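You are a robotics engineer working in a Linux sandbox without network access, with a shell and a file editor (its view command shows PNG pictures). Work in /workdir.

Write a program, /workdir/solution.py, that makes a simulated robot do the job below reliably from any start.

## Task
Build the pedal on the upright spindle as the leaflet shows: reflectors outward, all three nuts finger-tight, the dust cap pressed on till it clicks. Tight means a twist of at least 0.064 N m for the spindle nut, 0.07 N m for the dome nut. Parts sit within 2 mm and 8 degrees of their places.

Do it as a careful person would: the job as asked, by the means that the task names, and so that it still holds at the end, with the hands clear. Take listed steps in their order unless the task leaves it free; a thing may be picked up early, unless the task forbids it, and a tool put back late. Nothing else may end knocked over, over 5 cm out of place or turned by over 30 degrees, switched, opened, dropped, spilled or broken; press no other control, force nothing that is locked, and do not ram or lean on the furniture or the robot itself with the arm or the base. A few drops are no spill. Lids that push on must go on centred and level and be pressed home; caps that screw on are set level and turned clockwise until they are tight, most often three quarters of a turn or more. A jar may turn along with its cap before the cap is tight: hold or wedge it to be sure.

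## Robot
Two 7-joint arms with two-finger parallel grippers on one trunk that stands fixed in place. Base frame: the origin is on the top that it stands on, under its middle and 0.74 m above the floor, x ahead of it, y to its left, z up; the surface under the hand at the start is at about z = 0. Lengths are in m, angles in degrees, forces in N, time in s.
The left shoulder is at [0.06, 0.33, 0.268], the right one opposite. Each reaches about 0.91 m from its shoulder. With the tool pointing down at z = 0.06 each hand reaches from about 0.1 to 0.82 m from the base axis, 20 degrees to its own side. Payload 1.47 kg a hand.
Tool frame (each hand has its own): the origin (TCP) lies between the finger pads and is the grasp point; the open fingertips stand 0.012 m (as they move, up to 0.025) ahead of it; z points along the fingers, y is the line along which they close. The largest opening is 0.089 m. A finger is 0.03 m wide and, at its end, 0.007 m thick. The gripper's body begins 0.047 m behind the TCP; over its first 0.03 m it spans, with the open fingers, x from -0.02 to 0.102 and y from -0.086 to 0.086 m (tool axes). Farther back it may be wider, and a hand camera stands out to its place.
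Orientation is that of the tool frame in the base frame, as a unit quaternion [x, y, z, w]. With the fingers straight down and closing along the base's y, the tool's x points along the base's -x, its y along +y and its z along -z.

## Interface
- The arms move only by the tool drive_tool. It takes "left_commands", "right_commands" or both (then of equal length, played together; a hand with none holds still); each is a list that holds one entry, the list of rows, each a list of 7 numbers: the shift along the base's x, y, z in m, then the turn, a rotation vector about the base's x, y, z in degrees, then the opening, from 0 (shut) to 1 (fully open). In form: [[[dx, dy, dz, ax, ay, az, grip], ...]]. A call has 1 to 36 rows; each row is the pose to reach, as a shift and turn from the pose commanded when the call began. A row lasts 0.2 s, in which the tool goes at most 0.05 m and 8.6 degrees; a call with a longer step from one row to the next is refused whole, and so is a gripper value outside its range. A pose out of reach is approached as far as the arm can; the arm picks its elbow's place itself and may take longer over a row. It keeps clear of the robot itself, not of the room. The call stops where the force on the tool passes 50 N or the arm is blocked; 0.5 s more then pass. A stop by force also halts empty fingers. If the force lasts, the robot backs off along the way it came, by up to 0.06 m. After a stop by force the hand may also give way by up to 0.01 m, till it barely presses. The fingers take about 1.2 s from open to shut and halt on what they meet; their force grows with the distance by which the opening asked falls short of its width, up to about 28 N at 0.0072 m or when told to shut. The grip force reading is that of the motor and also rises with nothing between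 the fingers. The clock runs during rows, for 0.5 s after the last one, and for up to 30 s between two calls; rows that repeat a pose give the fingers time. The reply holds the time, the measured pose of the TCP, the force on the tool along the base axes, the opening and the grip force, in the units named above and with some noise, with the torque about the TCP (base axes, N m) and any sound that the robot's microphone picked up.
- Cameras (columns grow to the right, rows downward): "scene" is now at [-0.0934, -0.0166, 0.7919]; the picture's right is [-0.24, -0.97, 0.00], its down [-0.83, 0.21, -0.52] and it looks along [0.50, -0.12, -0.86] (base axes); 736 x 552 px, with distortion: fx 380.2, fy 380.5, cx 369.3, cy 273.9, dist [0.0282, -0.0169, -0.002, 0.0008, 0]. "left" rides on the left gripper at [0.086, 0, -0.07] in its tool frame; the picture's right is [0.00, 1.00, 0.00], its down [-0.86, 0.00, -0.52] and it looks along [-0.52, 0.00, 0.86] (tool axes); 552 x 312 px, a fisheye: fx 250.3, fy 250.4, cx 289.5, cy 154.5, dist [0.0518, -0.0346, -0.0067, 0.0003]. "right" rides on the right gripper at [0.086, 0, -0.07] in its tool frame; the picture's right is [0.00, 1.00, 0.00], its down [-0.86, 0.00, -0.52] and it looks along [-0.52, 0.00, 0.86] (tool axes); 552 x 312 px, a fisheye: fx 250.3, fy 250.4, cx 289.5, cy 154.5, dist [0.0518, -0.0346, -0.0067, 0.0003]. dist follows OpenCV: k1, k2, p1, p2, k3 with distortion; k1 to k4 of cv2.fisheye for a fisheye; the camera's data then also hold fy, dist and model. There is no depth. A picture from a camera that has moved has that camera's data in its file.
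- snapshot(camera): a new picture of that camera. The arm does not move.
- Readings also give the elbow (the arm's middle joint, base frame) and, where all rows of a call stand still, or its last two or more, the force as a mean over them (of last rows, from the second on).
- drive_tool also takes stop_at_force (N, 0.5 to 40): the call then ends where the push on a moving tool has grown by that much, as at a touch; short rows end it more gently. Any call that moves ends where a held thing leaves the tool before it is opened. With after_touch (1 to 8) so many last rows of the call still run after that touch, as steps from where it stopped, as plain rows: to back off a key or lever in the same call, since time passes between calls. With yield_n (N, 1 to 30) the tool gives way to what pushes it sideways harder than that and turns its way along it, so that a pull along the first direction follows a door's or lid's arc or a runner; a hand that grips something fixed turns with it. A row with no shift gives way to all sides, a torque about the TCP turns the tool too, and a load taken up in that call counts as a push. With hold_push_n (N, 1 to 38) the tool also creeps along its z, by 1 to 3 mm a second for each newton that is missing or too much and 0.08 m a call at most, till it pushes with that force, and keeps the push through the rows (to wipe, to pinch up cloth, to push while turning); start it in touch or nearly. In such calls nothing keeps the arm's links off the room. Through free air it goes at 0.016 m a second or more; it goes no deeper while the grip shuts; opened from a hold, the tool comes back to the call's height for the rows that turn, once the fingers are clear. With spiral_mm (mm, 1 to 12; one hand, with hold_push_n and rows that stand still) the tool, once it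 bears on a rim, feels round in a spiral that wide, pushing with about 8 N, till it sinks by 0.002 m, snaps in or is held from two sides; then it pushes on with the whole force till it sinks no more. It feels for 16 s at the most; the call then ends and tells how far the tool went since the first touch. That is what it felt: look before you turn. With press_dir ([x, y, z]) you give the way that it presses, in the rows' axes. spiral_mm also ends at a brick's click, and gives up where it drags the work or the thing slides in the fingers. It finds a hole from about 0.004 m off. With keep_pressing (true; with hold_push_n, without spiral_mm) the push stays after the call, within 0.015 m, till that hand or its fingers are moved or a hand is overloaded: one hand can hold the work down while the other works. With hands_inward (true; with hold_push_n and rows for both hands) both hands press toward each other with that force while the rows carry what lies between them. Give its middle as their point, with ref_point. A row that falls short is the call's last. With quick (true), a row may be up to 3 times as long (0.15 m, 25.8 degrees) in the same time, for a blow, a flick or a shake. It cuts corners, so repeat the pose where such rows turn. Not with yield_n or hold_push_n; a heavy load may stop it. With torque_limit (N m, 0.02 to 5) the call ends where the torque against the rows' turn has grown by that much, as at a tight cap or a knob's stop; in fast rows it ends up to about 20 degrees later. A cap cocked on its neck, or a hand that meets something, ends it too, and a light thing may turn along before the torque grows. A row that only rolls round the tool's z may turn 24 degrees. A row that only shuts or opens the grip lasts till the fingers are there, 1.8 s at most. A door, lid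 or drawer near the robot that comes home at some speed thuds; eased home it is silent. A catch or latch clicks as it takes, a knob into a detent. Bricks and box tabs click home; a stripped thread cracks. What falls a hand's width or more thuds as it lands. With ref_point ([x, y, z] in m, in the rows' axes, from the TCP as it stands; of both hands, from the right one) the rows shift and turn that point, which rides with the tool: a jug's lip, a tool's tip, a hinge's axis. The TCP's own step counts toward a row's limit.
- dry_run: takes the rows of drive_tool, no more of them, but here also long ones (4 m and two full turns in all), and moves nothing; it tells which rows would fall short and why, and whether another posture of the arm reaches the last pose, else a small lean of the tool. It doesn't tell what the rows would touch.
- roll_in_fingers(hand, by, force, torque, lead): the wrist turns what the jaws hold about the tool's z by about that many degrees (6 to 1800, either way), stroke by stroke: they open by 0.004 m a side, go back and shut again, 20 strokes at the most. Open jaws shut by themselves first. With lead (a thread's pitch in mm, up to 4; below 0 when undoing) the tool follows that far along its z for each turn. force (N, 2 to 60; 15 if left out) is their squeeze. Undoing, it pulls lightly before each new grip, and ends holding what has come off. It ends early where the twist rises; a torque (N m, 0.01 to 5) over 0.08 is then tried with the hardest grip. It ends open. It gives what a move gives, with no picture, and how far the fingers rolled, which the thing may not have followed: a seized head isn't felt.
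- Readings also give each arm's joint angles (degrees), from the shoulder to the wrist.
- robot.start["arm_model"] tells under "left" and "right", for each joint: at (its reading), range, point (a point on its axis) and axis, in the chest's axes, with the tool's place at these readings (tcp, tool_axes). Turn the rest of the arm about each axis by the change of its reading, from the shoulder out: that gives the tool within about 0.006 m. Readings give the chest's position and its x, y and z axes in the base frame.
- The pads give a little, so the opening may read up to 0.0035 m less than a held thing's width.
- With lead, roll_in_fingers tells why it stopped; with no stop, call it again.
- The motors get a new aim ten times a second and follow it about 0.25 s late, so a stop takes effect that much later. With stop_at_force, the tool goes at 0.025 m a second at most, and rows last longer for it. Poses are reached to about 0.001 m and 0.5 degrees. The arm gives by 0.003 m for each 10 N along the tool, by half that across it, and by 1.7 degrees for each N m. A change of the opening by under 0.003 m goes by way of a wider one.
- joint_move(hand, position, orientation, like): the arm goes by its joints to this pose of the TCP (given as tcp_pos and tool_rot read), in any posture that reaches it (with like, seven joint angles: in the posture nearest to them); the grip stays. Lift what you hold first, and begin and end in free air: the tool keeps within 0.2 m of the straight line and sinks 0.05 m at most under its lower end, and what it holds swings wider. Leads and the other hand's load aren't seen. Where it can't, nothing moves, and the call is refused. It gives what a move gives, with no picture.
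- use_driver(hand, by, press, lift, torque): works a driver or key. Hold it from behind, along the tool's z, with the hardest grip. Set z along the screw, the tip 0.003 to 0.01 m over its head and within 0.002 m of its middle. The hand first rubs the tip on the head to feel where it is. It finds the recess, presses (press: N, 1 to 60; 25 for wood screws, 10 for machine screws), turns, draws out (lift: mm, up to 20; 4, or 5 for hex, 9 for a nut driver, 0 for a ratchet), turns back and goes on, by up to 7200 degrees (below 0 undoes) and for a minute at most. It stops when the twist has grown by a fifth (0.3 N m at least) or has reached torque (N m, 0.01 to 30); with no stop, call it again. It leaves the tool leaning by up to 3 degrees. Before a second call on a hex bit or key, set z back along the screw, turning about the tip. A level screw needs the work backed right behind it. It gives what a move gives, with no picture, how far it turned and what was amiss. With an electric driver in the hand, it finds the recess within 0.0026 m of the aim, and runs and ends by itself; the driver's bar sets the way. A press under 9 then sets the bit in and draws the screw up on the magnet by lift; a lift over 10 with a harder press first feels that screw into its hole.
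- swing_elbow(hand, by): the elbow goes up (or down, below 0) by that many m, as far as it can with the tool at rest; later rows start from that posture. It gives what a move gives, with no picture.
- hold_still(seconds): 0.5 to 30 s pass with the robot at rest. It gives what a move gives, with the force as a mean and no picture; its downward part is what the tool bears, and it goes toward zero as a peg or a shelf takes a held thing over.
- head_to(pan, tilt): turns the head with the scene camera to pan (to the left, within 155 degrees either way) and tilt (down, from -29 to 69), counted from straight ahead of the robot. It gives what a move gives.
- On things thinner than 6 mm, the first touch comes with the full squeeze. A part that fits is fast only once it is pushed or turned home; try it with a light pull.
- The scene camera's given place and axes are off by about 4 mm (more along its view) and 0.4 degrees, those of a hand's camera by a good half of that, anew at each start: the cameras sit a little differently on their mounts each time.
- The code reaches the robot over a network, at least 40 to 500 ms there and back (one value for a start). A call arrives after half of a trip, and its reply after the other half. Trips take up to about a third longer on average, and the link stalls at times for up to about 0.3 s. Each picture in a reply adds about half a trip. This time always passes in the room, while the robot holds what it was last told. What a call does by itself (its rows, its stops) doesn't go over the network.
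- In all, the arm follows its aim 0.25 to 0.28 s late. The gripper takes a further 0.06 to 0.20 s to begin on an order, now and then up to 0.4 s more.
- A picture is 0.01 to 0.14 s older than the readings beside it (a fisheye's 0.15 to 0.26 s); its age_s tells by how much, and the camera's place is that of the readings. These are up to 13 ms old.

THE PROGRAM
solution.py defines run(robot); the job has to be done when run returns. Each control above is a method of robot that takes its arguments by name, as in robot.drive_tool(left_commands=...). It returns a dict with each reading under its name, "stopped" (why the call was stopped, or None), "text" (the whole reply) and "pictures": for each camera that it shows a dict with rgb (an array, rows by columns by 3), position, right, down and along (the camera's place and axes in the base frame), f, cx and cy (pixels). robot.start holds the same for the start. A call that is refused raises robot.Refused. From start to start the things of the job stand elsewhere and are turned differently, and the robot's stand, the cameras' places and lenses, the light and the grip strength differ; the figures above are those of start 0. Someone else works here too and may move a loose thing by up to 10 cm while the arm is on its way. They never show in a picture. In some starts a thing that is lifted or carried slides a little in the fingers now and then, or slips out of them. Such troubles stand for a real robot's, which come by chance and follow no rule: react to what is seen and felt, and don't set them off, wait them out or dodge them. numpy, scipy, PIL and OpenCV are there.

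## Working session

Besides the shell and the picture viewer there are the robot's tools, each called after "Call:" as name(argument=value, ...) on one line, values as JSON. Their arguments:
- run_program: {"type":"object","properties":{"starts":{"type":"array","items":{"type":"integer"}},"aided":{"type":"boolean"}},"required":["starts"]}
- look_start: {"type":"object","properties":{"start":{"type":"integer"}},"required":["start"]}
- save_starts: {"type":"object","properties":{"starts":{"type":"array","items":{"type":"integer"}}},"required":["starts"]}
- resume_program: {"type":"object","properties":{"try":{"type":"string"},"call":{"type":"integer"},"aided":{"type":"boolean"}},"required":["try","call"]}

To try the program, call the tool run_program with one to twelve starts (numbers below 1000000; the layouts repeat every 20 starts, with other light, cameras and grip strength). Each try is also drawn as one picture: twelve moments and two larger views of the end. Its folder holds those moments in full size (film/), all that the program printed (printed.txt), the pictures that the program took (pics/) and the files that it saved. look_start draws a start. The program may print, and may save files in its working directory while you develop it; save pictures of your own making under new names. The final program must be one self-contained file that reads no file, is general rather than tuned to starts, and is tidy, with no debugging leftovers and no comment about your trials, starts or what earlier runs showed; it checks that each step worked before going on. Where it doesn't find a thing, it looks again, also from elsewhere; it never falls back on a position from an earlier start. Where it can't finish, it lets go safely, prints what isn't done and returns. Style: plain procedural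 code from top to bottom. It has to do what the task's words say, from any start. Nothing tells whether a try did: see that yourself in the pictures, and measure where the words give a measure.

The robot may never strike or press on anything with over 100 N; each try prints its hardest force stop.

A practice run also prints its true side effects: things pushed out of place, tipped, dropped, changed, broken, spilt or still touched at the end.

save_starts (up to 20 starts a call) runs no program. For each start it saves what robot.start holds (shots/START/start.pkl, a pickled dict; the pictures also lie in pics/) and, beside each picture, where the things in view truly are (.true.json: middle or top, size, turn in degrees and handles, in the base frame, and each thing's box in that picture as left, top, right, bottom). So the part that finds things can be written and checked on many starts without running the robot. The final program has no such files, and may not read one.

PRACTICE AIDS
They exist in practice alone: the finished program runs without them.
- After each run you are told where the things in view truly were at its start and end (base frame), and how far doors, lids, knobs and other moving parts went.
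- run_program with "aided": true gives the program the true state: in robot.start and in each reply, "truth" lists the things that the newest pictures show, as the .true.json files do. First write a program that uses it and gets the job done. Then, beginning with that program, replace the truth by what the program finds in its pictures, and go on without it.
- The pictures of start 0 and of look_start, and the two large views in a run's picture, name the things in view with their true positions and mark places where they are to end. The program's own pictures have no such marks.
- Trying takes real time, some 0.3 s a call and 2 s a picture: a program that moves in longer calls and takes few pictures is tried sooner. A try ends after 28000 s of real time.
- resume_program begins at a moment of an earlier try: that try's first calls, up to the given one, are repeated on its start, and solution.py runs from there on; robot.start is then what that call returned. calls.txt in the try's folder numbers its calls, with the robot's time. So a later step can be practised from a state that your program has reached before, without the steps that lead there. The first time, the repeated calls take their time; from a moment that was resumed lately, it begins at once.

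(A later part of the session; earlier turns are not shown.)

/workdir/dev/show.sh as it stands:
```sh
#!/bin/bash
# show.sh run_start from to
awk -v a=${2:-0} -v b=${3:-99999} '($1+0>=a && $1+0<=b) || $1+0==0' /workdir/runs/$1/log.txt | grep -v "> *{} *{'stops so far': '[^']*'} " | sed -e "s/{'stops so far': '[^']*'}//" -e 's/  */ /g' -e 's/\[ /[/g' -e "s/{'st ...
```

Call:
run_program(starts=[0,1,4,16], aided=true)

```text
start 0: the program ran to its end; ended at 1262 s after 960 calls; force stops 0; side effects: none; picture: runs/047_start0/film.png
truly, at the start (base frame, m): large bearing middle [0.286, 0.059, 0.025], turned -90.0 degrees; pedal barrel middle [0.42, 0.025, 0.052], turned -90.0 degrees; small bearing middle [0.286, -0.009, 0.025], turned -90.0 degrees; brass washer middle [0.346, 0.059, 0.023], turned -90.0 degrees; pedal end plate middle [0.295, -0.258, 0.019], turned -87.0 degrees; rubber tread middle [0.486, -0.225, 0.031], turned -55.0 degrees; amber reflector middle [0.35, -0.287, 0.041], turned 3.0 degrees; rubber tread middle [0.453, -0.128, 0.031], turned 159.0 degrees; amber reflector middle [0.347, -0.223, 0.041], turned 3.0 degrees; spindle nut middle [0.346, -0.009, 0.025], turned -90.0 degrees; dust cap middle [0.24, -0.089, 0.01], turned 60.0 degrees; dome nut middle [0.362, -0.359, 0.007], turned 98.0 degrees; dome nut middle [0.501, -0.139, 0.007], turned -40.0 degrees; spoke guard middle [0.451, 0.16, 0.077], turned -90.0 degrees; shiny twenty-eight-tooth sprocket middle [0.403, 0.16, 0.065], turned -90.0 degrees; shiny sixteen-tooth sprocket middle [0.354, 0.16, 0.041], turned -90.0 degrees
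truly, at the end (base frame, m): large bearing middle [0.348, -0.13, 0.039], turned -169.0 degrees; pedal barrel middle [0.348, -0.13, 0.078], turned -90.0 degrees; small bearing middle [0.348, -0.13, 0.118], turned -126.0 degrees; brass washer middle [0.345, 0.056, 0.023], turned -91.0 degrees; pedal end plate middle [0.348, -0.131, 0.109], turned 90.0 degrees; rubber tread middle [0.348, -0.159, 0.077], turned -90.0 degrees; amber reflector middle [0.351, -0.287, 0.041], turned 3.0 degrees; rubber tread middle [0.348, -0.102, 0.077], turned 89.0 degrees; amber reflector middle [0.348, -0.223, 0.041], turned 3.0 degrees; spindle nut middle [0.343, -0.011, 0.025], turned -91.0 degrees; dust cap middle [0.24, -0.089, 0.01], turned 60.0 degrees; dome nut middle [0.374, -0.193, 0.017], turned -90.0 degrees; dome nut middle [0.348, -0.101, 0.117], turned -131.0 degrees; peg board middle [0.328, -0.256, 0.012], turned -87.0 degrees; peg board middle [0.356, 0.022, 0.019], turned -91.0 degrees; lockring middle [0.253, 0.45, 0.007], turned -90.0 degrees
512 Trying again: the end plate slipped out of the fingers.
686 first -0.7
710 hung -0.3
734 hung 1.6
763 mended -0.4
787 hung 1.6
816 mended 1.6
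851 Trying again: the dome nut slipped out of the fingers.
1211 turns 6.12
1257 The pedal is built.
1262 END real 803 cpu 53 elbow 0.40

start 1: the program ran to its end; ended at 939 s after 743 calls; force stops 0; side effects: none; picture: runs/047_start1/film.png
truly, at the start (base frame, m): large bearing middle [0.328, 0.098, 0.025], turned -92.0 degrees; pedal barrel middle [0.245, -0.034, 0.042], turned 74.0 degrees; small bearing middle [0.325, 0.03, 0.025], turned -92.0 degrees; brass washer middle [0.388, 0.095, 0.023], turned -92.0 degrees; pedal end plate middle [0.379, -0.254, 0.019], turned -91.0 degrees; rubber tread middle [0.261, -0.206, 0.031], turned -145.0 degrees; amber reflector middle [0.432, -0.286, 0.041], turned -1.0 degrees; rubber tread middle [0.246, -0.15, 0.031], turned 2.0 degrees; amber reflector middle [0.433, -0.222, 0.041], turned -1.0 degrees; spindle nut middle [0.385, 0.028, 0.025], turned -92.0 degrees; dust cap middle [0.269, -0.269, 0.01], turned -115.0 degrees; dome nut middle [0.175, -0.353, 0.007], turned -26.0 degrees; dome nut middle [0.485, -0.165, 0.007], turned 5.0 degrees; spoke guard middle [0.451, 0.21, 0.077], turned -90.0 degrees; shiny twenty-eight-tooth sprocket middle [0.403, 0.21, 0.065], turned -90.0 degrees; shiny sixteen-tooth sprocket middle [0.354, 0.21, 0.041], turned -90.0 degrees
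truly, at the end (base frame, m): large bearing middle [0.348, -0.08, 0.039], turned -101.0 degrees; pedal barrel middle [0.348, -0.08, 0.078], turned 90.0 degrees; small bearing middle [0.348, -0.08, 0.118], turned -96.0 degrees; brass washer middle [0.388, 0.095, 0.023], turned -92.0 degrees; pedal end plate middle [0.348, -0.08, 0.109], turned -90.0 degrees; rubber tread middle [0.348, -0.05, 0.077], turned 90.0 degrees; amber reflector middle [0.432, -0.286, 0.041], turned -1.0 degrees; rubber tread middle [0.348, -0.109, 0.077], turned -91.0 degrees; amber reflector middle [0.433, -0.222, 0.041], turned -1.0 degrees; spindle nut middle [0.385, 0.028, 0.025], turned -92.0 degrees; dust cap middle [0.269, -0.269, 0.01], turned -115.0 degrees; dome nut middle [0.175, -0.353, 0.007], turned -26.0 degrees; dome nut middle [0.348, -0.051, 0.117], turned 47.0 degrees; peg board middle [0.399, 0.061, 0.019], turned -92.0 degrees; axle end cap middle [0.253, 0.42, 0.01], turned -90.0 degrees; sprocket spacer middle [0.257, 0.332, 0.027], turned -90.0 degrees
526 first 0.1
549 hung -0.1
573 hung -0.3
595 hung 1.2
619 hung -0.6
642 hung -0.0
665 hung -0.8
893 turns 6.12
934 The pedal is built.
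939 END real 652 cpu 30 elbow 0.40

start 4: the program ran to its end; ended at 970 s after 725 calls; force stops 0; side effects: none; picture: runs/047_start4/film.png
truly, at the start (base frame, m): large bearing middle [0.286, 0.009, 0.025], turned -90.0 degrees; pedal barrel middle [0.421, -0.196, 0.042], turned -92.0 degrees; small bearing middle [0.286, -0.059, 0.025], turned -90.0 degrees; brass washer middle [0.346, 0.009, 0.023], turned -90.0 degrees; pedal end plate middle [0.228, -0.341, 0.019], turned -86.0 degrees; rubber tread middle [0.471, -0.416, 0.031], turned 33.0 degrees; amber reflector middle [0.284, -0.369, 0.041], turned 4.0 degrees; rubber tread middle [0.252, -0.18, 0.031], turned -49.0 degrees; amber reflector middle [0.28, -0.305, 0.041], turned 4.0 degrees; spindle nut middle [0.346, -0.059, 0.025], turned -90.0 degrees; dust cap middle [0.173, -0.103, 0.01], turned 151.0 degrees; dome nut middle [0.319, -0.123, 0.007], turned 27.0 degrees; dome nut middle [0.185, -0.175, 0.007], turned 55.0 degrees; peg board middle [0.26, -0.339, 0.012], turned -86.0 degrees; shiny twenty-eight-tooth sprocket middle [0.403, 0.11, 0.065], turned -90.0 degrees; spoke guard middle [0.451, 0.11, 0.077], turned -90.0 degrees
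truly, at the end (base frame, m): large bearing middle [0.348, -0.18, 0.039], turned -118.0 degrees; pedal barrel middle [0.348, -0.18, 0.078], turned -90.0 degrees; small bearing middle [0.348, -0.18, 0.118], turned -99.0 degrees; pedal end plate middle [0.348, -0.18, 0.109], turned -90.0 degrees; rubber tread middle [0.348, -0.209, 0.077], turned -91.0 degrees; amber reflector middle [0.284, -0.369, 0.041], turned 4.0 degrees; rubber tread middle [0.347, -0.151, 0.077], turned 91.0 degrees; amber reflector middle [0.28, -0.305, 0.041], turned 4.0 degrees; spindle nut middle [0.346, -0.059, 0.025], turned -90.0 degrees; dust cap middle [0.173, -0.103, 0.01], turned 151.0 degrees; dome nut middle [0.348, -0.151, 0.117], turned 166.0 degrees; leaflet middle [0.596, -0.171, 0.133], turned -92.0 degrees; peg board middle [0.358, -0.025, 0.019], turned -90.0 degrees; lockring middle [0.253, 0.4, 0.007], turned -90.0 degrees; peg board middle [0.26, -0.339, 0.012], turned -86.0 degrees; peg board middle [0.353, 0.488, 0.015], turned -90.0 degrees
605 first -1.2
630 hung 1.2
654 hung 0.8
678 hung -1.1
703 hung 1.4
922 turns 6.10
965 The pedal is built.
970 END real 642 cpu 33 elbow 0.29

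start 16: the program ran to its end; ended at 1106 s after 848 calls; force stops 0; side effects: none; picture: runs/047_start16/film.png
truly, at the start (base frame, m): large bearing middle [0.236, 0.059, 0.025], turned -90.0 degrees; pedal barrel middle [0.33, -0.117, 0.048], turned -76.0 degrees; small bearing middle [0.236, -0.009, 0.025], turned -90.0 degrees; brass washer middle [0.296, 0.059, 0.023], turned -90.0 degrees; pedal end plate middle [0.29, -0.315, 0.019], turned -108.0 degrees; rubber tread middle [0.155, -0.152, 0.031], turned -50.0 degrees; amber reflector middle [0.331, -0.362, 0.041], turned -18.0 degrees; rubber tread middle [0.087, -0.073, 0.031], turned -116.0 degrees; amber reflector middle [0.351, -0.301, 0.041], turned -18.0 degrees; spindle nut middle [0.296, -0.009, 0.025], turned -90.0 degrees; dust cap middle [0.2, -0.101, 0.01], turned -96.0 degrees; dome nut middle [0.43, -0.299, 0.017], turned 114.0 degrees; dome nut middle [0.419, -0.089, 0.007], turned -58.0 degrees; spoke guard middle [0.401, 0.16, 0.077], turned -90.0 degrees; shiny twenty-eight-tooth sprocket middle [0.353, 0.16, 0.065], turned -90.0 degrees; shiny sixteen-tooth sprocket middle [0.304, 0.16, 0.041], turned -90.0 degrees
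truly, at the end (base frame, m): large bearing middle [0.298, -0.13, 0.039], turned -129.0 degrees; pedal barrel middle [0.298, -0.13, 0.078], turned -90.0 degrees; small bearing middle [0.298, -0.13, 0.118], turned -94.0 degrees; brass washer middle [0.296, 0.059, 0.023], turned -90.0 degrees; pedal end plate middle [0.298, -0.13, 0.109], turned -90.0 degrees; rubber tread middle [0.299, -0.101, 0.077], turned 90.0 degrees; amber reflector middle [0.331, -0.362, 0.041], turned -18.0 degrees; rubber tread middle [0.298, -0.16, 0.077], turned -89.0 degrees; amber reflector middle [0.351, -0.301, 0.041], turned -18.0 degrees; spindle nut middle [0.296, -0.009, 0.025], turned -90.0 degrees; dust cap middle [0.204, -0.188, 0.01], turned -98.0 degrees; dome nut middle [0.43, -0.299, 0.017], turned 114.0 degrees; dome nut middle [0.298, -0.101, 0.117], turned -73.0 degrees; peg board middle [0.308, 0.025, 0.019], turned -90.0 degrees; leaflet middle [0.564, -0.128, 0.133], turned -93.0 degrees; lockring middle [0.203, 0.45, 0.007], turned -90.0 degrees
639 first -0.2
663 hung -0.6
687 hung 1.6
715 mended -0.4
739 hung 1.9
767 mended -0.4
791 hung -0.5
815 hung -0.3
838 hung 1.6
1057 turns 6.12
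1101 The pedal is built.
1106 END real 735 cpu 44 elbow 0.40
```

```bash
cd /workdir; dev/show.sh 047_start0 660 820 220 | grep -v "swing_el\|ELBOW"; grep -h "'hold_push_n': 6" runs/047_start*/log.txt | sed -e "s/{'stops so far': '[^']*'}//" -e 's/  */ /g' | cut -c1-200; grep -h "seat view.*dome" runs/047_start*/log.txt | cut -c1-130
```

```text
 665.5 in [-0.2 -0.3 -4.8] foot [347.7 -131.1 114.7] tb [-0.7 0.1 0. ] yaw 87.0 tilt 180
 668.2 slid foot [347.9 -130.9 107.9] tb [0.1 -0.1 -0.2] yaw 87.0 tilt 180
 675.9 > {'hold_push_n': 6} z 133.0 side [0.8 0.9] F [0.1, 0.7, 3.1] T [0.02, -0.1, -0.01] gap 28.9 foot [348.8 -130. 105.9] tb [0.2 -0. 1.9] yaw 87.0 tilt 179
 685.7 seat view 104 end plate THERE pedal 86.3 [0.3 -0.6] match 0.82 tone 1.57 raised -0.7 turned 0.6 off [-0.4 0.1] tb [-0.2 -0.1 -0.1] yaw 87.0 tilt 180
 685.7 PRINT first -0.7
 710.4 seat view 106 end plate THERE pedal 81.6 [0.6 -0.4] match 0.78 tone 1.32 raised -0.3 turned -0.1 off [-0.4 -0.1] tb [0.3 -0.3 -0.3] yaw 82.0 tilt 180
 710.4 PRINT hung -0.3
 734.3 seat view 108 end plate THERE pedal 85.1 [0.9 -0.6] match 0.81 tone 1.31 raised 1.6 turned 1.5 off [0.3 0.4] tb [0.3 0.1 -0.3] yaw 86.0 tilt 180
 734.3 PRINT hung 1.6
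 734.3 mend_end_plate
 753.0 > {'hold_push_n': 6} z 127.2 side [1.1 0.3] F [-2.8, 0.8, 6.1] T [-0.03, 0.11, -0.04] gap 28.8 
 762.7 seat view 110 end plate THERE pedal 84.8 [1.4 0. ] match 0.75 tone 1.34 raised -0.4 turned -0.0 off [0.1 -0. ] tb [-0.5 -0.2 -0.2] yaw 85.0 tilt 180
 762.7 PRINT mended -0.4
 787.0 seat view 112 end plate THERE pedal 80.1 [0.9 0.1] match 0.85 tone 1.56 raised 1.6 turned -0.4 off [-0.5 -0.1] tb [0. 0.4 -0.1] yaw 80.0 tilt 178
 787.0 PRINT hung 1.6
 787.0 mend_end_plate
 806.2 > {'hold_push_n': 6} z 127.8 side [0.3 0.3] F [-3.6, 0.9, 4.8] T [0.02, 0.09, 0.0] gap 28.7 
 815.8 seat view 114 end plate THERE pedal 80.0 [1.6 -0.1] match 0.76 tone 1.34 raised 1.6 turned 0.1 off [0.3 -0.1] tb [-0.8 -0.3 -0.2] yaw 80.0 tilt 178
 815.8 PRINT mended 1.6
 815.8 fit_dome_nut
 675.9 > {'hold_push_n': 6} z 133.0 side [0.8 0.9] F [0.1, 0.7, 3.1] T [0.02, -0.1, -0.01] gap 28.9 foot [ 348.8 -130. 105.9] true-bel [ 0.2 -0. 1.9] yaw 87.0 tilt 179
 753.0 > {'hold_push_n': 6} z 127.2 side [1.1 0.3] F [-2.8, 0.8, 6.1] T [-0.03, 0.11, -0.04] gap 28.8 
 806.2 > {'hold_push_n': 6} z 127.8 side [0.3 0.3] F [-3.6, 0.9, 4.8] T [0.02, 0.09, 0.0] gap 28.7 
 516.5 > {'hold_push_n': 6} z 128.9 side [0. 0.1] F [-1.1, 0.3, 6.8] T [0.19, 0.05, 0.01] gap 29.0 foot [349.3 -79.3 108.9] true-bel [-0.3 0.3 -0.2] yaw -90.0 tilt 0
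 630.1 > {'hold_push_n': 6} z 128.2 side [ 0.8 -0.1] F [-0.9, -0.2, 5.2] T [-0.12, 0.04, -0.01] gap 28.9 foot [ 298.8 -129.1 107.9] true-bel [ 0.2 0.1 -0.2] yaw -93.0 tilt 0
 705.8 > {'hold_push_n': 6} z 126.5 side [ 0.5 -0.5] F [-1.1, -1.8, 4.3] T [-0.23, 0.05, 0.0] gap 28.8 
 757.8 > {'hold_push_n': 6} z 127.7 side [0.8 0.1] F [-3.1, -1.7, 6.0] T [0.14, 0.1, 0.03] gap 28.8 
 593.5 > {'hold_push_n': 6} z 133.1 side [1. 0.5] F [-0.3, 1.3, 3.7] T [0.01, -0.07, 0.02] gap 28.9 foot [ 349. -180.9 105.7] true-bel [-0. -0.1 2. ] yaw -91.0 tilt 0
1231.1   seat view 156 dome nut THERE pedal 68.8 [-0.1 -0. ] match 0.00 tone 1.34 raised -0.1 turned 0.0 off [-0. -0.] true-bel [-
 911.5   seat view 107 dome nut THERE pedal 80.0 [-0.7 -0.6] match 0.00 tone 1.59 raised -0.2 turned 0.0 off [-0.  0.] true-bel [-
1077.2   seat view 123 dome nut THERE pedal 79.0 [-0.3 -0.1] match 0.00 tone 1.41 raised -0.2 turned 0.0 off [ 0. -0.] true-bel [-
 942.5   seat view 106 dome nut THERE pedal 86.4 [-0.4  0.1] match 0.00 tone 1.53 raised 0.1 turned 0.0 off [-0.  0.] true-bel [-0
```

```bash
cd /workdir && cp -r src bak/src_047 && wc -l src/*.py && grep -n "SEAT_HEIGHTS" src/*.py && grep -n "def rub_plate_down" -A45 src/g_build.py
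```

```text
   306 src/a_motion.py
   153 src/b_camera.py
   206 src/c_shapes.py
   492 src/d_find.py
   327 src/e_room.py
   372 src/f_hand.py
   599 src/g_build.py
  2455 total
src/g_build.py:6:SEAT_HEIGHTS = {"large bearing": 36.0, "barrel": 36.0, "small bearing": 115.5, "washer": 120.7, "spindle nut": 122.6,
src/g_build.py:21:    return turn(z=180 * side) @ shift(SEAT_RADII.get(name, 0.0), 0, SEAT_HEIGHTS[name])
src/g_build.py:485:        foot[2] = max(foot[2] - 0.8 * turned / 360, SEAT_HEIGHTS["dome nut"] + 0.5)
425:def rub_plate_down():
426-    """Leads the gripped plate to and fro under a light push, so that it can't stay hanging on a rod, and lets go."""
427-    along, across = room.pedal[:2, :2].T
428-    phases = np.radians(np.arange(0, 1081, 36))
429-    moves = [shift(*0.8 * np.sin(4 * phase / 3) * along + 1.8 * np.sin(phase) * across) for phase in phases]
430-    drive([arm.aim] * 4 + [move @ arm.aim for move in moves], hold_push_n=6, press_dir=[0, 0, -1])
431-    leave_on()
432-
433-
434-def stroke_for(seat):
435-    """The hand's yaw in the middle of a stroke, and the nut's offset in the fingers that keeps them off the barrel."""
436-    place = room.pedal @ seat
437-    outward = bearing(place[:3, 0])
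438-    return min([(outward, 8), (outward + 180, -8)], key=lambda way: abs(wrist_roll_at(hand_pose(place[:3, 3], way[0]))))
439-
440-
441-def on_dome_nut(foot, yaw, offset):
442-    """The hand's pose with the nut between its fingertips."""
443-    return hand_pose(foot + UP * (2.5 + tip_length(12)), yaw) @ shift(-offset)
444-
445-
446-def fit_dome_nut(part):
447-    """One that comes tight after too few turns bears on a plate that isn't quite down."""
448-    middle, offset = stroke_for(part.seat)
449-    start = middle + 60 - bearing(rod_tip(part)[:3, 0]) - hand_yaw(inverse(fetch(part.kind, offset).in_hand))
450-    enter(lambda: rod_tip(part), [start], built_part(END_PLATE), gauged=True, depth=1.3, force=2.5, tries=20)
451-    if tighten_dome_nut(foot_of_held(), middle, offset) < DOME_NUT_TURNS and see_seat(part):
452-        mend_dome_nut(part)
453-
454-
455-def mend_dome_nut(part):
456-    if part.raised < 3:
457-        take_hold(KINDS["end plate"], room.pedal @ seat_of("end plate"))
458-        rub_plate_down()
459-    middle, offset = stroke_for(part.seat)
460-    if lower_to(on_dome_nut(part.pose[:3, 3], middle + 60, offset), 17):
461-        raise Trouble("a finger met something beside the dome nut")
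462-    set_opening(0)
463-    tighten_dome_nut(part.pose[:3, 3].copy(), middle, offset)
464-
465-
466-def tighten_dome_nut(foot, middle, offset):
467-    """Turns the gripped nut by a third of a turn a stroke, till it has withstood the torque twice running.
468-
469-    Returns the number of turns.
470-    """
```

```bash
cd /workdir && diff -ru bak/src_046 src; cat dev/mk.sh
```

```text
diff -ru bak/src_046/d_find.py src/d_find.py
--- bak/src_046/d_find.py	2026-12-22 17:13:08.418831572 +0000
+++ src/d_find.py	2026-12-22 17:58:18.247337984 +0000
@@ -111,7 +111,7 @@
 # parts are those found on the table; built are those on the spindle, whose seats are in the frame of the pedal.
 # mistakes are finds that a closer look did not bear out.
 room = SimpleNamespace(stand=None, pedal=None, leaflets=[], holders=[], parts=[], built=[], mistakes=[], boards=None,
-                       clutter=None, first_views=None)
+                       clutter=None, first_views=None, first_places=[])
 
 
 # ---------------------------------------------------------------- finding things
diff -ru bak/src_046/e_room.py src/e_room.py
--- bak/src_046/e_room.py	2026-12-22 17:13:08.418759322 +0000
+++ src/e_room.py	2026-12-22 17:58:18.247121544 +0000
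@@ -237,6 +237,7 @@
     views += views_round_stand()
     room.pedal = room.stand = calibrate(views, room.stand)
     find_parts(views, SEARCH_LOW, SEARCH_HIGH, KINDS.values())
+    room.first_places = [(part.kind, middle_of(part)) for part in room.parts]
     for part in room.parts:
         if part.rest.holder and abs(part.pose[2, 3] - part.rest.holder) < 1:
             room.holders.append((HOLDERS.get(part.kind.name, PEG), shift(z=-part.pose[2, 3]) @ part.pose, part))
@@ -273,9 +274,9 @@
     return views
 
 
-def round_stand(reach):
-    """Marks the spots of the searched area within that reach of the spindle."""
-    return np.linalg.norm(plane(SEARCH_LOW, SEARCH_HIGH, MAP_STEP, 0) - room.stand[:3, 3], axis=-1) < reach
+def spots_near(point, reach):
+    """Marks the spots of the searched area within that reach of the point."""
+    return np.linalg.norm(plane(SEARCH_LOW, SEARCH_HIGH, MAP_STEP, point[2]) - point, axis=-1) < reach
 
 
 def is_still_there(part, views, changed):
@@ -287,12 +288,13 @@
 
 
 def take_stock():
-    """Finds the loose parts anew after they may have moved, first of all where something has changed."""
+    """Finds the loose parts anew after they may have moved, first of all where something has changed or they began."""
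     set_opening(FULL_OPENING)
     views = views_from_above(SURVEY)
     changed = changes_between(views, room.first_views, SEARCH_LOW, SEARCH_HIGH)
     room.parts = [part for part in room.parts if is_still_there(part, views, changed)]
-    for within in (changed, round_stand(KIT_REACH)):
+    first_places = [spots_near(middle, 20) for sort, middle in room.first_places if count_missing(sort)]
+    for within in (np.any([changed, *first_places], 0), spots_near(room.stand[:3, 3], KIT_REACH)):
         find_parts(views, SEARCH_LOW, SEARCH_HIGH, KINDS.values(), within)
     clutter, in_pedals_shade = map_clutter(views), widened(heights_of([(STAND, room.stand)]), 50) > 0
     room.clutter = np.where(in_pedals_shade, np.minimum(clutter, room.clutter), clutter)
@@ -307,7 +309,8 @@
         elif attempt == 1:
             take_stock()
         else:
-            find_parts(views_from_above(SECOND_SURVEY), SEARCH_LOW, SEARCH_HIGH, [sort], round_stand(KIT_REACH + 100))
+            find_parts(views_from_above(SECOND_SURVEY), SEARCH_LOW, SEARCH_HIGH, [sort],
+                       spots_near(room.stand[:3, 3], KIT_REACH + 100))
         for part in room.parts:
             if part.kind is sort and not any(part is old for old in before):
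                 return part
diff -ru bak/src_046/f_hand.py src/f_hand.py
--- bak/src_046/f_hand.py	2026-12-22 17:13:08.418804362 +0000
+++ src/f_hand.py	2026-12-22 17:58:18.246685704 +0000
@@ -119,7 +119,7 @@
     seen = refit(views + [view], part.kind.shape, part.pose, reaches=(2.5, 1.5, 1.2),
                  lean=2 if part.rest is KINDS["reflector"].rests[0] else 0.01)
     in_sight = nearest_views([view], middle_of(part), 1)
-    if in_sight and edge_match(in_sight, part.kind.shape, seen)[0] < 0.25 * part.kind.usual_match:
+    if in_sight and edge_match(in_sight, part.kind.shape, seen, level_moves(1, 1)).max() < 0.25 * part.kind.usual_match:
         raise Trouble(f"the {part.kind.name} is not where it was")
     goal, part.pose = (seen @ inverse(part.pose) if part.rest.period else shift(*(seen - part.pose)[:3, 3])) @ grip.pose, seen
     go(shift(z=arm.aim[2, 3] - goal[2, 3]) @ goal)
diff -ru bak/src_046/g_build.py src/g_build.py
--- bak/src_046/g_build.py	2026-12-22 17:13:08.418778102 +0000
+++ src/g_build.py	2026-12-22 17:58:18.246532574 +0000
@@ -4,10 +4,11 @@
 
 TUBE_TOP, ROD_TOP, TREAD_LENGTH, SLOT_MIDDLE, FLANGE_LIP = 119.5, 117.5, 62.0, 8.45, 2.6
 SEAT_HEIGHTS = {"large bearing": 36.0, "barrel": 36.0, "small bearing": 115.5, "washer": 120.7, "spindle nut": 122.6,
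-                "tread": 46.5, "reflector": 46.5, "end plate": 108.5, "dome nut": 111.0, "dust cap": 116.0}
+                "tread": 46.5, "reflector": 46.5, "end plate": 108.5, "dome nut": 110.0, "dust cap": 116.0}
 SEAT_RADII = {"tread": ROD_RADIUS, "dome nut": ROD_RADIUS, "reflector": ROD_RADIUS + SLOT_MIDDLE}
 CARRY_HEIGHT = SPINDLE_TOP + 22
 NUT_TORQUE = 0.12
+DOME_NUT_TURNS = 5.75
 SEATED = 1.4
 # For pushing a part down: the fingers' opening and yaws, how far outward of the part's middle they press, and the force.
 PUSHES = {"small bearing": (10.5, ACROSS, 0, 8), "washer": (10.5, ACROSS, 0, 5), "tread": (8, ACROSS, 0, 10),
@@ -52,7 +53,10 @@
 
 
 def see_seat(part, count=2):
-    """Looks for a part at its seat or stuck above it; notes its pose, and how far it is raised and turned."""
+    """Looks for a part at its seat or stuck above it; notes its pose, and how far it is raised and turned.
+
+    For the end plate, its higher end counts.
+    """
     sort = part.kind
     views = views_of(apply(room.pedal @ part.seat, UP * height_of(sort)), count, 50)
     others = [other for other in room.built if other is not part]
@@ -65,10 +69,12 @@
     turns = np.arange(-40, 41, 10) if sort.rests[0].period in (60, 360) else [0]
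     raises = np.outer(np.arange(-0.5, min(SPINDLE_TOP + 1 - part.seat[2, 3], 72), 0.5), UP)
     rough = best_match(views, sort.shape, [place @ turn(z=yaw) for yaw in turns], raises, blockers)[1]
-    part.pose = refit(views, sort.shape, rough, blockers, rise=1)
+    part.pose = refit(views, sort.shape, rough, blockers, rise=1, lean=2 if sort.shape is END_PLATE else 0.01)
     if sort.shape is TREAD:
         part.pose = right_way_round(views, part.pose, blockers)
     part.raised, part.turned = part.pose[2, 3] - place[2, 3], bearing((inverse(place) @ part.pose)[:3, 0])
+    if sort.shape is END_PLATE:
+        part.raised += abs(part.pose[2, 0]) * size_of(sort) / 2
     part.match = edge_match(views, sort.shape, part.pose, blockers=blockers)[0] / sort.usual_match
     return part.match > 0.5 and tone_shown(views, sort, part.pose) > 0.8
 
@@ -405,12 +411,26 @@
     fetch(part.kind)
     enter(lambda: room.pedal @ shift(z=TUBE_TOP), ACROSS, built_part(BARREL), depth=4.5, force=3, twists=(0, 0.8, -0.8))
     slide_down(part.seat[2, 3])
-    is_down = foot_of_held()[2] < part.seat[2, 3] + SEATED
-    leave_on()
-    if not is_down:
+    rub_plate_down()
+
+
+def mend_end_plate(part):
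+    take_hold(part.kind, part.pose)
+    go(about(part.pose[:3, 3], turn(z=-part.turned)) @ arm.aim)
+    rub_plate_down()
+    if part.raised > 4:
         push_home(part)
 
 
+def rub_plate_down():
+    """Leads the gripped plate to and fro under a light push, so that it can't stay hanging on a rod, and lets go."""
+    along, across = room.pedal[:2, :2].T
+    phases = np.radians(np.arange(0, 1081, 36))
+    moves = [shift(*0.8 * np.sin(4 * phase / 3) * along + 1.8 * np.sin(phase) * across) for phase in phases]
+    drive([arm.aim] * 4 + [move @ arm.aim for move in moves], hold_push_n=6, press_dir=[0, 0, -1])
+    leave_on()
+
+
 def stroke_for(seat):
     """The hand's yaw in the middle of a stroke, and the nut's offset in the fingers that keeps them off the barrel."""
     place = room.pedal @ seat
@@ -424,13 +444,18 @@
 
 
 def fit_dome_nut(part):
+    """One that comes tight after too few turns bears on a plate that isn't quite down."""
     middle, offset = stroke_for(part.seat)
     start = middle + 60 - bearing(rod_tip(part)[:3, 0]) - hand_yaw(inverse(fetch(part.kind, offset).in_hand))
     enter(lambda: rod_tip(part), [start], built_part(END_PLATE), gauged=True, depth=1.3, force=2.5, tries=20)
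-    tighten_dome_nut(foot_of_held(), middle, offset)
+    if tighten_dome_nut(foot_of_held(), middle, offset) < DOME_NUT_TURNS and see_seat(part):
+        mend_dome_nut(part)
 
 
 def mend_dome_nut(part):
+    if part.raised < 3:
+        take_hold(KINDS["end plate"], room.pedal @ seat_of("end plate"))
+        rub_plate_down()
     middle, offset = stroke_for(part.seat)
     if lower_to(on_dome_nut(part.pose[:3, 3], middle + 60, offset), 17):
         raise Trouble("a finger met something beside the dome nut")
@@ -439,8 +464,11 @@
 
 
 def tighten_dome_nut(foot, middle, offset):
-    """Turns the gripped nut by a third of a turn a stroke, till it has withstood the torque twice running."""
-    arm.held, stops = None, 0
+    """Turns the gripped nut by a third of a turn a stroke, till it has withstood the torque twice running.
+
+    Returns the number of turns.
+    """
+    arm.held, stops, turns = None, 0, 0.0
     for stroke in range(32):
         step = 4 if stops else 8
         sweep = [about(foot, turn(z=-angle)) @ arm.aim for angle in range(step, 121, step)]
@@ -449,10 +477,12 @@
             raise Dropped("the fingers lost the dome nut")
         stops = stops + 1 if "torque grew" in (stop or "") else 0
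         turned = wrap(middle + 60 - hand_yaw(measured()))
+        turns += turned / 360
         if stops > 1 and turned < 45:
             set_opening(16)
-            return rise(40, 10)
-        foot[2] = max(foot[2] - 0.8 * turned / 360, SEAT_HEIGHTS["dome nut"] - 0.5)
+            rise(40, 10)
+            return turns
+        foot[2] = max(foot[2] - 0.8 * turned / 360, SEAT_HEIGHTS["dome nut"] + 0.5)
         back = between_yaws(middle + 60 - turned, middle + 60)
         poses = [arm.aim] + [on_dome_nut(foot, yaw, offset) for yaw in [*back, back[-1], back[-1]]]
         drive(poses, [16] * (len(poses) - 1) + [0])
@@ -507,7 +537,7 @@
          ("spindle nut", 0, fit_spindle_nut, mend_spindle_nut),
          ("tread", 0, fit_tread, mend_tread), ("tread", 1, fit_tread, mend_tread),
          ("reflector", 0, fit_reflector, push_home), ("reflector", 1, fit_reflector, push_home),
-         ("end plate", 0, fit_end_plate, push_home),
+         ("end plate", 0, fit_end_plate, mend_end_plate),
          ("dome nut", 0, fit_dome_nut, mend_dome_nut), ("dome nut", 1, fit_dome_nut, mend_dome_nut),
          ("dust cap", 0, fit_dust_cap, mend_dust_cap)]
 
#!/bin/bash
# mk.sh [extra files...]  -> solution.py
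cd /workdir; cat src/*.py "$@" > solution.py; python3 -c "import solution" && wc -l solution.py; rm -rf __pycache__
```

```bash
cd /workdir && cat src/g_build.py | sed -n 1,330p
```

```text
# ---------------------------------------------------------------- the pedal

TUBE_TOP, ROD_TOP, TREAD_LENGTH, SLOT_MIDDLE, FLANGE_LIP = 119.5, 117.5, 62.0, 8.45, 2.6
SEAT_HEIGHTS = {"large bearing": 36.0, "barrel": 36.0, "small bearing": 115.5, "washer": 120.7, "spindle nut": 122.6,
                "tread": 46.5, "reflector": 46.5, "end plate": 108.5, "dome nut": 110.0, "dust cap": 116.0}
SEAT_RADII = {"tread": ROD_RADIUS, "dome nut": ROD_RADIUS, "reflector": ROD_RADIUS + SLOT_MIDDLE}
CARRY_HEIGHT = SPINDLE_TOP + 22
NUT_TORQUE = 0.12
DOME_NUT_TURNS = 5.75
SEATED = 1.4
# For pushing a part down: the fingers' opening and yaws, how far outward of the part's middle they press, and the force.
PUSHES = {"small bearing": (10.5, ACROSS, 0, 8), "washer": (10.5, ACROSS, 0, 5), "tread": (8, ACROSS, 0, 10),
          "reflector": (0, ALONG, 3.5, 8), "end plate": (26, ALONG, 0, 10), "dome nut": (0, ALONG, 0, 3),
          "dust cap": (0, ACROSS, 0, 20)}


def seat_of(name, side=0):
    """Where a part belongs in the pedal's frame, whose x runs along the flange."""
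    return turn(z=180 * side) @ shift(SEAT_RADII.get(name, 0.0), 0, SEAT_HEIGHTS[name])


def upright(pose):
    return shift(*pose[:3, 3]) @ turn(z=bearing(pose[:3, 0]))


def see_pedal(views, parts):
    """Measures, by these of its parts, how the pedal has turned on the spindle and how it leans in its play."""
    large = [(part.kind.shape, part.seat) for part in parts if part.kind.name in ("barrel", "tread", "end plate")]
    if not large:
        return
    shape, centred = joined(large), shift(*room.stand[:3, 3]) @ turn(z=bearing(room.pedal[:3, 0]))
    for turns in (np.arange(-6, 7, 2), np.arange(-90, 90, 3)):
        match, pose = best_match(views, shape, [centred @ turn(z=more) for more in turns], level_moves(1, 1))
        if match > 0.3:
            break
    room.pedal = fit(views, shape, lambda x, y, *lean: shift(x, y) @ about(centred[:3, 3] + 40 * UP, turn(*lean)) @ pose,
                     [0.3, 0.3, 0.5, 0.5, 5], (3, 2, 1.5, 1.2))


def tone_shown(views, sort, pose):
    """How strongly the sort's tone shows at the pose, in the view that shows it best."""
    points = apply(pose, [sort.shape.edges[:, 0] * [scale, scale, 1] for scale in np.arange(0.5, 1, 0.1)])
    return max(np.percentile(sample(view.colour, project(view, points)) @ sort.tone[0], 92) for view in views)


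def feel_seat(part):
    """Like see_seat, by the height at which the fingertips meet something."""
    part.raised = push_down(part)
    part.pose = room.pedal @ part.seat @ shift(z=part.raised)
    return part.raised > -2.4


def see_seat(part, count=2):
    """Looks for a part at its seat or stuck above it; notes its pose, and how far it is raised and turned.

    For the end plate, its higher end counts.
    """
    sort = part.kind
    views = views_of(apply(room.pedal @ part.seat, UP * height_of(sort)), count, 50)
    others = [other for other in room.built if other is not part]
    see_pedal(views, others + [part])
    if sort.shape is DOME_NUT:
        return feel_seat(part)
    place = room.pedal @ part.seat
    blockers = solids_at(STAND_DETAIL, room.stand) + [planes for other in others
                                                      for planes in solids_at(other.kind.shape, room.pedal @ other.seat)]
    turns = np.arange(-40, 41, 10) if sort.rests[0].period in (60, 360) else [0]
    raises = np.outer(np.arange(-0.5, min(SPINDLE_TOP + 1 - part.seat[2, 3], 72), 0.5), UP)
    rough = best_match(views, sort.shape, [place @ turn(z=yaw) for yaw in turns], raises, blockers)[1]
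    part.pose = refit(views, sort.shape, rough, blockers, rise=1, lean=2 if sort.shape is END_PLATE else 0.01)
    if sort.shape is TREAD:
        part.pose = right_way_round(views, part.pose, blockers)
    part.raised, part.turned = part.pose[2, 3] - place[2, 3], bearing((inverse(place) @ part.pose)[:3, 0])
    if sort.shape is END_PLATE:
        part.raised += abs(part.pose[2, 0]) * size_of(sort) / 2
    part.match = edge_match(views, sort.shape, part.pose, blockers=blockers)[0] / sort.usual_match
    return part.match > 0.5 and tone_shown(views, sort, part.pose) > 0.8


def measure_anew(part):
    """Looks at a built part again, but keeps what was known of it if the views are poor."""
    known = room.pedal, part.pose
    if not see_seat(part, 3) or abs(part.turned) > 45:
        room.pedal, part.pose = known


# ---------------------------------------------------------------- putting a part on

def foot_of_held():
    return (measured() @ arm.held.in_hand)[:3, 3]


def holding_at(point, yaw):
    """The hand's pose that has the held part upright with its foot at the point."""
    return shift(*point) @ turn(z=yaw) @ inverse(arm.held.in_hand)


def carry_over(place, yaws):
    """Brings the held part over a place, turned there by the handiest of the yaws; returns its bearing."""
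    outward = (place[:3, 3] - room.stand[:3, 3]) * [1, 1, 0]
    options = []
    for yaw in bearing(place[:3, 0]) + np.array(yaws):
        pose = holding_at([*place[:2, 3], CARRY_HEIGHT], yaw)
        options.append(SimpleNamespace(pose=pose, yaw=yaw, then=[], cost=pose[:3, 2] @ outward / 3))
    best = safest(obstacles(), options, lambda option: gap(), 1)
    if best is None:
        raise Trouble(f"the hand can't bring the {arm.held.kind.name} to its place")
    travel(best.pose)
    see_held(look())
    return best.yaw


def come_over(entry, yaw):
    go(holding_at(entry + 8 * UP, yaw), 10)
    see_held(look())
    go(holding_at(entry + 4 * UP, yaw), 4)


def note_hanging_lower(by):
    arm.held.in_hand = shift(*-by * measured()[2, :3]) @ arm.held.in_hand


def find_way_in(entry, yaw, depth=3.0, force=2.0, twists=(0,), tries=35):
    """Sets the held part's foot lightly on spots ever farther round the entry, till it sinks in by that depth."""
    drift, last_level = np.zeros(3), 0.0
    for attempt in range(tries):
        spot = entry + heading(137.5 * attempt) * 0.22 * np.sqrt(attempt)
        above = holding_at(spot - drift + 1.6 * UP, yaw + twists[attempt % len(twists)])
        drive([shift(z=above[2, 3] - arm.aim[2, 3]) @ arm.aim, above])
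        if attempt % 8 == 7:
            see_held(look())
        feel_down(depth + 3 + 0.3 * force, force, 0.4)
        miss = foot_of_held() - spot
        if miss[2] < -depth:
            return
        drift += 0.3 * miss * [1, 1, 0] - 0.1 * drift
        early, last_level = min(last_level, miss[2]), miss[2]
        if early > 1.2:
            # Two early touches running show that the part hangs lower than it seemed to.
            note_hanging_lower(early)
            last_level = 0.0
    raise NoWayIn(f"the {arm.held.kind.name} finds no way on")


def gauge_on(tip, yaw):
    """Touches a rod's tip with the held part's foot, too far aside to go on, to feel how low the part hangs."""
    go(holding_at(tip + 4 * UP + 3.5 * arm.aim[:3, 1], yaw))
    if not feel_down(8, 2.5, 0.4):
        raise NoWayIn(f"the {arm.held.kind.name} meets no rod")
    note_hanging_lower(foot_of_held()[2] - tip[2])


def enter(place, yaws, base=None, gauged=False, **options):
    """Brings the held part in at the entry whose pose place() gives; returns its bearing.

    If it finds no way in, the built part that is its base is measured anew.
    """
    for _ in range(4):
        entry, yaw = place()[:3, 3], carry_over(place(), yaws)
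        come_over(entry, yaw)
        with suppress(NoWayIn):
            if gauged:
                gauge_on(entry, yaw)
            find_way_in(entry, yaw, **options)
            return yaw
        rise(20, 4)
        if base:
            measure_anew(base)
    raise NoWayIn(f"the {arm.held.kind.name} finds no way on")


def side_force():
    drive([arm.aim] * 3)
    return np.array(arm.reading["right_mean force"]) * [1, 1, 0]


def slide_down(end):
    """Lowers the held part till its foot is at end; where it catches, it feels round in a spiral for the way on."""
    middle, caught = foot_of_held(), 0
    for _ in range(50):
        left = foot_of_held()[2] - end
        if left < 1:
            return
        if feel_down(left - 4, 5, 3) if left > 7 and not caught else feel_down(min(left + 0.3, 7), 5, 0.6):
            foot = foot_of_held()
            caught += 1
            if foot[2] < end + (8 if caught > 12 else 2):
                return
            middle = middle + 0.1 * side_force()
            way = middle + 0.45 * np.sqrt((caught - 1) % 12) * heading(137.5 * caught) - foot
            drive([shift(z=1.5) @ arm.aim, shift(*way[:2], 1.5) @ arm.aim])
        elif caught:
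            middle, caught = foot_of_held(), 0
    raise Trouble(f"the {arm.held.kind.name} sticks on its way down")


def foot_over_fingertips():
    return foot_of_held()[2] - apply(measured(), [(x, 0, tip_length(gap())) for x in (-16, 16)])[:, 2].min()


def slide_fingers_to(level):
    """Lowers the held part till the fingertips are at that level."""
    slide_down(level + foot_over_fingertips())


def leave_on():
    """Lets go, and lifts the hand clear of the pedal."""
    let_go()
    lowest = apply(arm.aim, hand_points(round(arm.opening)))[:, 2].min()
    rise(max(5.0, SPINDLE_TOP + 22 - lowest), 10)


def thread_on_spindle(sort, yaws, force):
    """Fetches a part and brings it onto the spindle's tip; returns its bearing."""
    fetch(sort)
    room_below = SPINDLE_TOP - TUBE_TOP - foot_over_fingertips()
    yaw = enter(lambda: room.stand @ shift(z=SPINDLE_TOP) @ turn(z=90), yaws, depth=np.clip(room_below - 2.5, 1.3, 3),
                force=force)
    go(holding_at([*room.stand[:2, 3], foot_of_held()[2]], yaw))
    return yaw


# ---------------------------------------------------------------- working on what is on

def lower_to(pose, opening):
    """Comes down on a pose with the fingers at that opening; tells whether they touched something."""
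    set_opening(opening)
    start = shift(z=max(0.0, SPINDLE_TOP + 22 + tip_length(opening) - pose[2, 3])) @ pose
    travel(hover(obstacles(), start, opening))
    return feel_down(arm.aim[2, 3] - pose[2, 3], 4, 2)


def push_down(part, force=None):
    """Presses on a part with the fingertips on both sides of what it slides on; returns how far it is over its seat."""
    opening, yaws, outward, usual_force = PUSHES[part.kind.name]
    top = apply(room.pedal @ part.seat, [outward, 0, height_of(part.kind)])
    poses = [hand_pose(top + UP * tip_length(opening), bearing(room.pedal[:3, 0]) + yaw) for yaw in yaws]
    lower_to(min(poses, key=wrist_cost), opening)
    press(force or usual_force, 10)
    raised = measured()[2, 3] - tip_length(opening) - top[2]
    ease_off(SPINDLE_TOP + 30 - top[2])
    return raised


def push_home(part):
    if push_down(part) > SEATED:
        raise Trouble(f"the {part.kind.name} doesn't go down to its seat")


def take_hold(sort, pose):
    """Grips a part that is on the spindle or on a rod."""
    resting = SimpleNamespace(pose=upright(pose), rest=sort.rests[0])
    grip = min(grips_for(resting, resting.rest.holds[:1]), key=lambda grip: grip.cost + wrist_cost(grip.pose))
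    if lower_to(grip.pose, grip.width + FINGER_ROOM):
        raise Trouble(f"a finger met something beside the {sort.name}")
    set_opening(0)


def turn_by(sort, pose, angle):
    take_hold(sort, pose)
    go(about(pose[:3, 3], turn(z=angle)) @ arm.aim)
    leave_on()


def shake_barrel(pose):
    """Leads the barrel round in its play, so that it and its bearings drop into each other, and leaves it centred."""
    take_hold(KINDS["barrel"], pose)
    centred = shift(*(room.stand[:3, 3] - apply(pose, UP * 68))[:2]) @ arm.aim
    drive([shift(*heading(angle) * min(0.9, (900 - angle) / 300)) @ centred for angle in range(0, 901, 45)])
    leave_on()


# ---------------------------------------------------------------- the steps

def fit_large_bearing(part):
    """It slides the last of its way, which is too long for the fingers."""
    thread_on_spindle(part.kind, ALL_ROUND, 4)
    slide_down(68)
    leave_on()


def mend_large_bearing(part):
    """Nothing: the barrel takes it along to its seat."""


def fit_barrel(part):
    yaw = thread_on_spindle(part.kind, ACROSS, 3)
    slide_down(part.seat[2, 3])
    settle(holding_at([*room.stand[:2, 3], foot_of_held()[2] + 0.3], yaw), apply(arm.held.in_hand, UP * 30), 0.3)
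    room.pedal = shift(*room.stand[:3, 3]) @ turn(z=yaw)
    leave_on()


def mend_barrel(part):
    shake_barrel(part.pose)


def fit_small_bearing(part):
    thread_on_spindle(part.kind, ALL_ROUND, 5)
    slide_fingers_to(TUBE_TOP + 0.5)
    leave_on()
    mend_small_bearing(part)


def mend_small_bearing(part):
    for _ in range(4):
        if push_down(part) < SEATED:
            return
        shake_barrel(room.pedal @ seat_of("barrel"))
    raise Trouble("the small bearing doesn't go into the barrel")


def fit_washer(part):
    thread_on_spindle(part.kind, ALL_ROUND, 2)
    slide_fingers_to(TUBE_TOP + 1.5)
    leave_on()


def fit_spindle_nut(part):
    fetch(part.kind)
    entry = apply(room.stand, UP * SPINDLE_TOP)
    come_over(entry, carry_over(room.stand, ALL_ROUND))
    feel_down(7, 2.5, 0.4)
    for _ in range(8):
        miss = (entry - foot_of_held()) * [1, 1, 0]
        if np.linalg.norm(miss) < 0.7:
            break
        drive([shift(z=2) @ arm.aim, shift(*0.5 * miss + 2 * UP) @ arm.aim])
```

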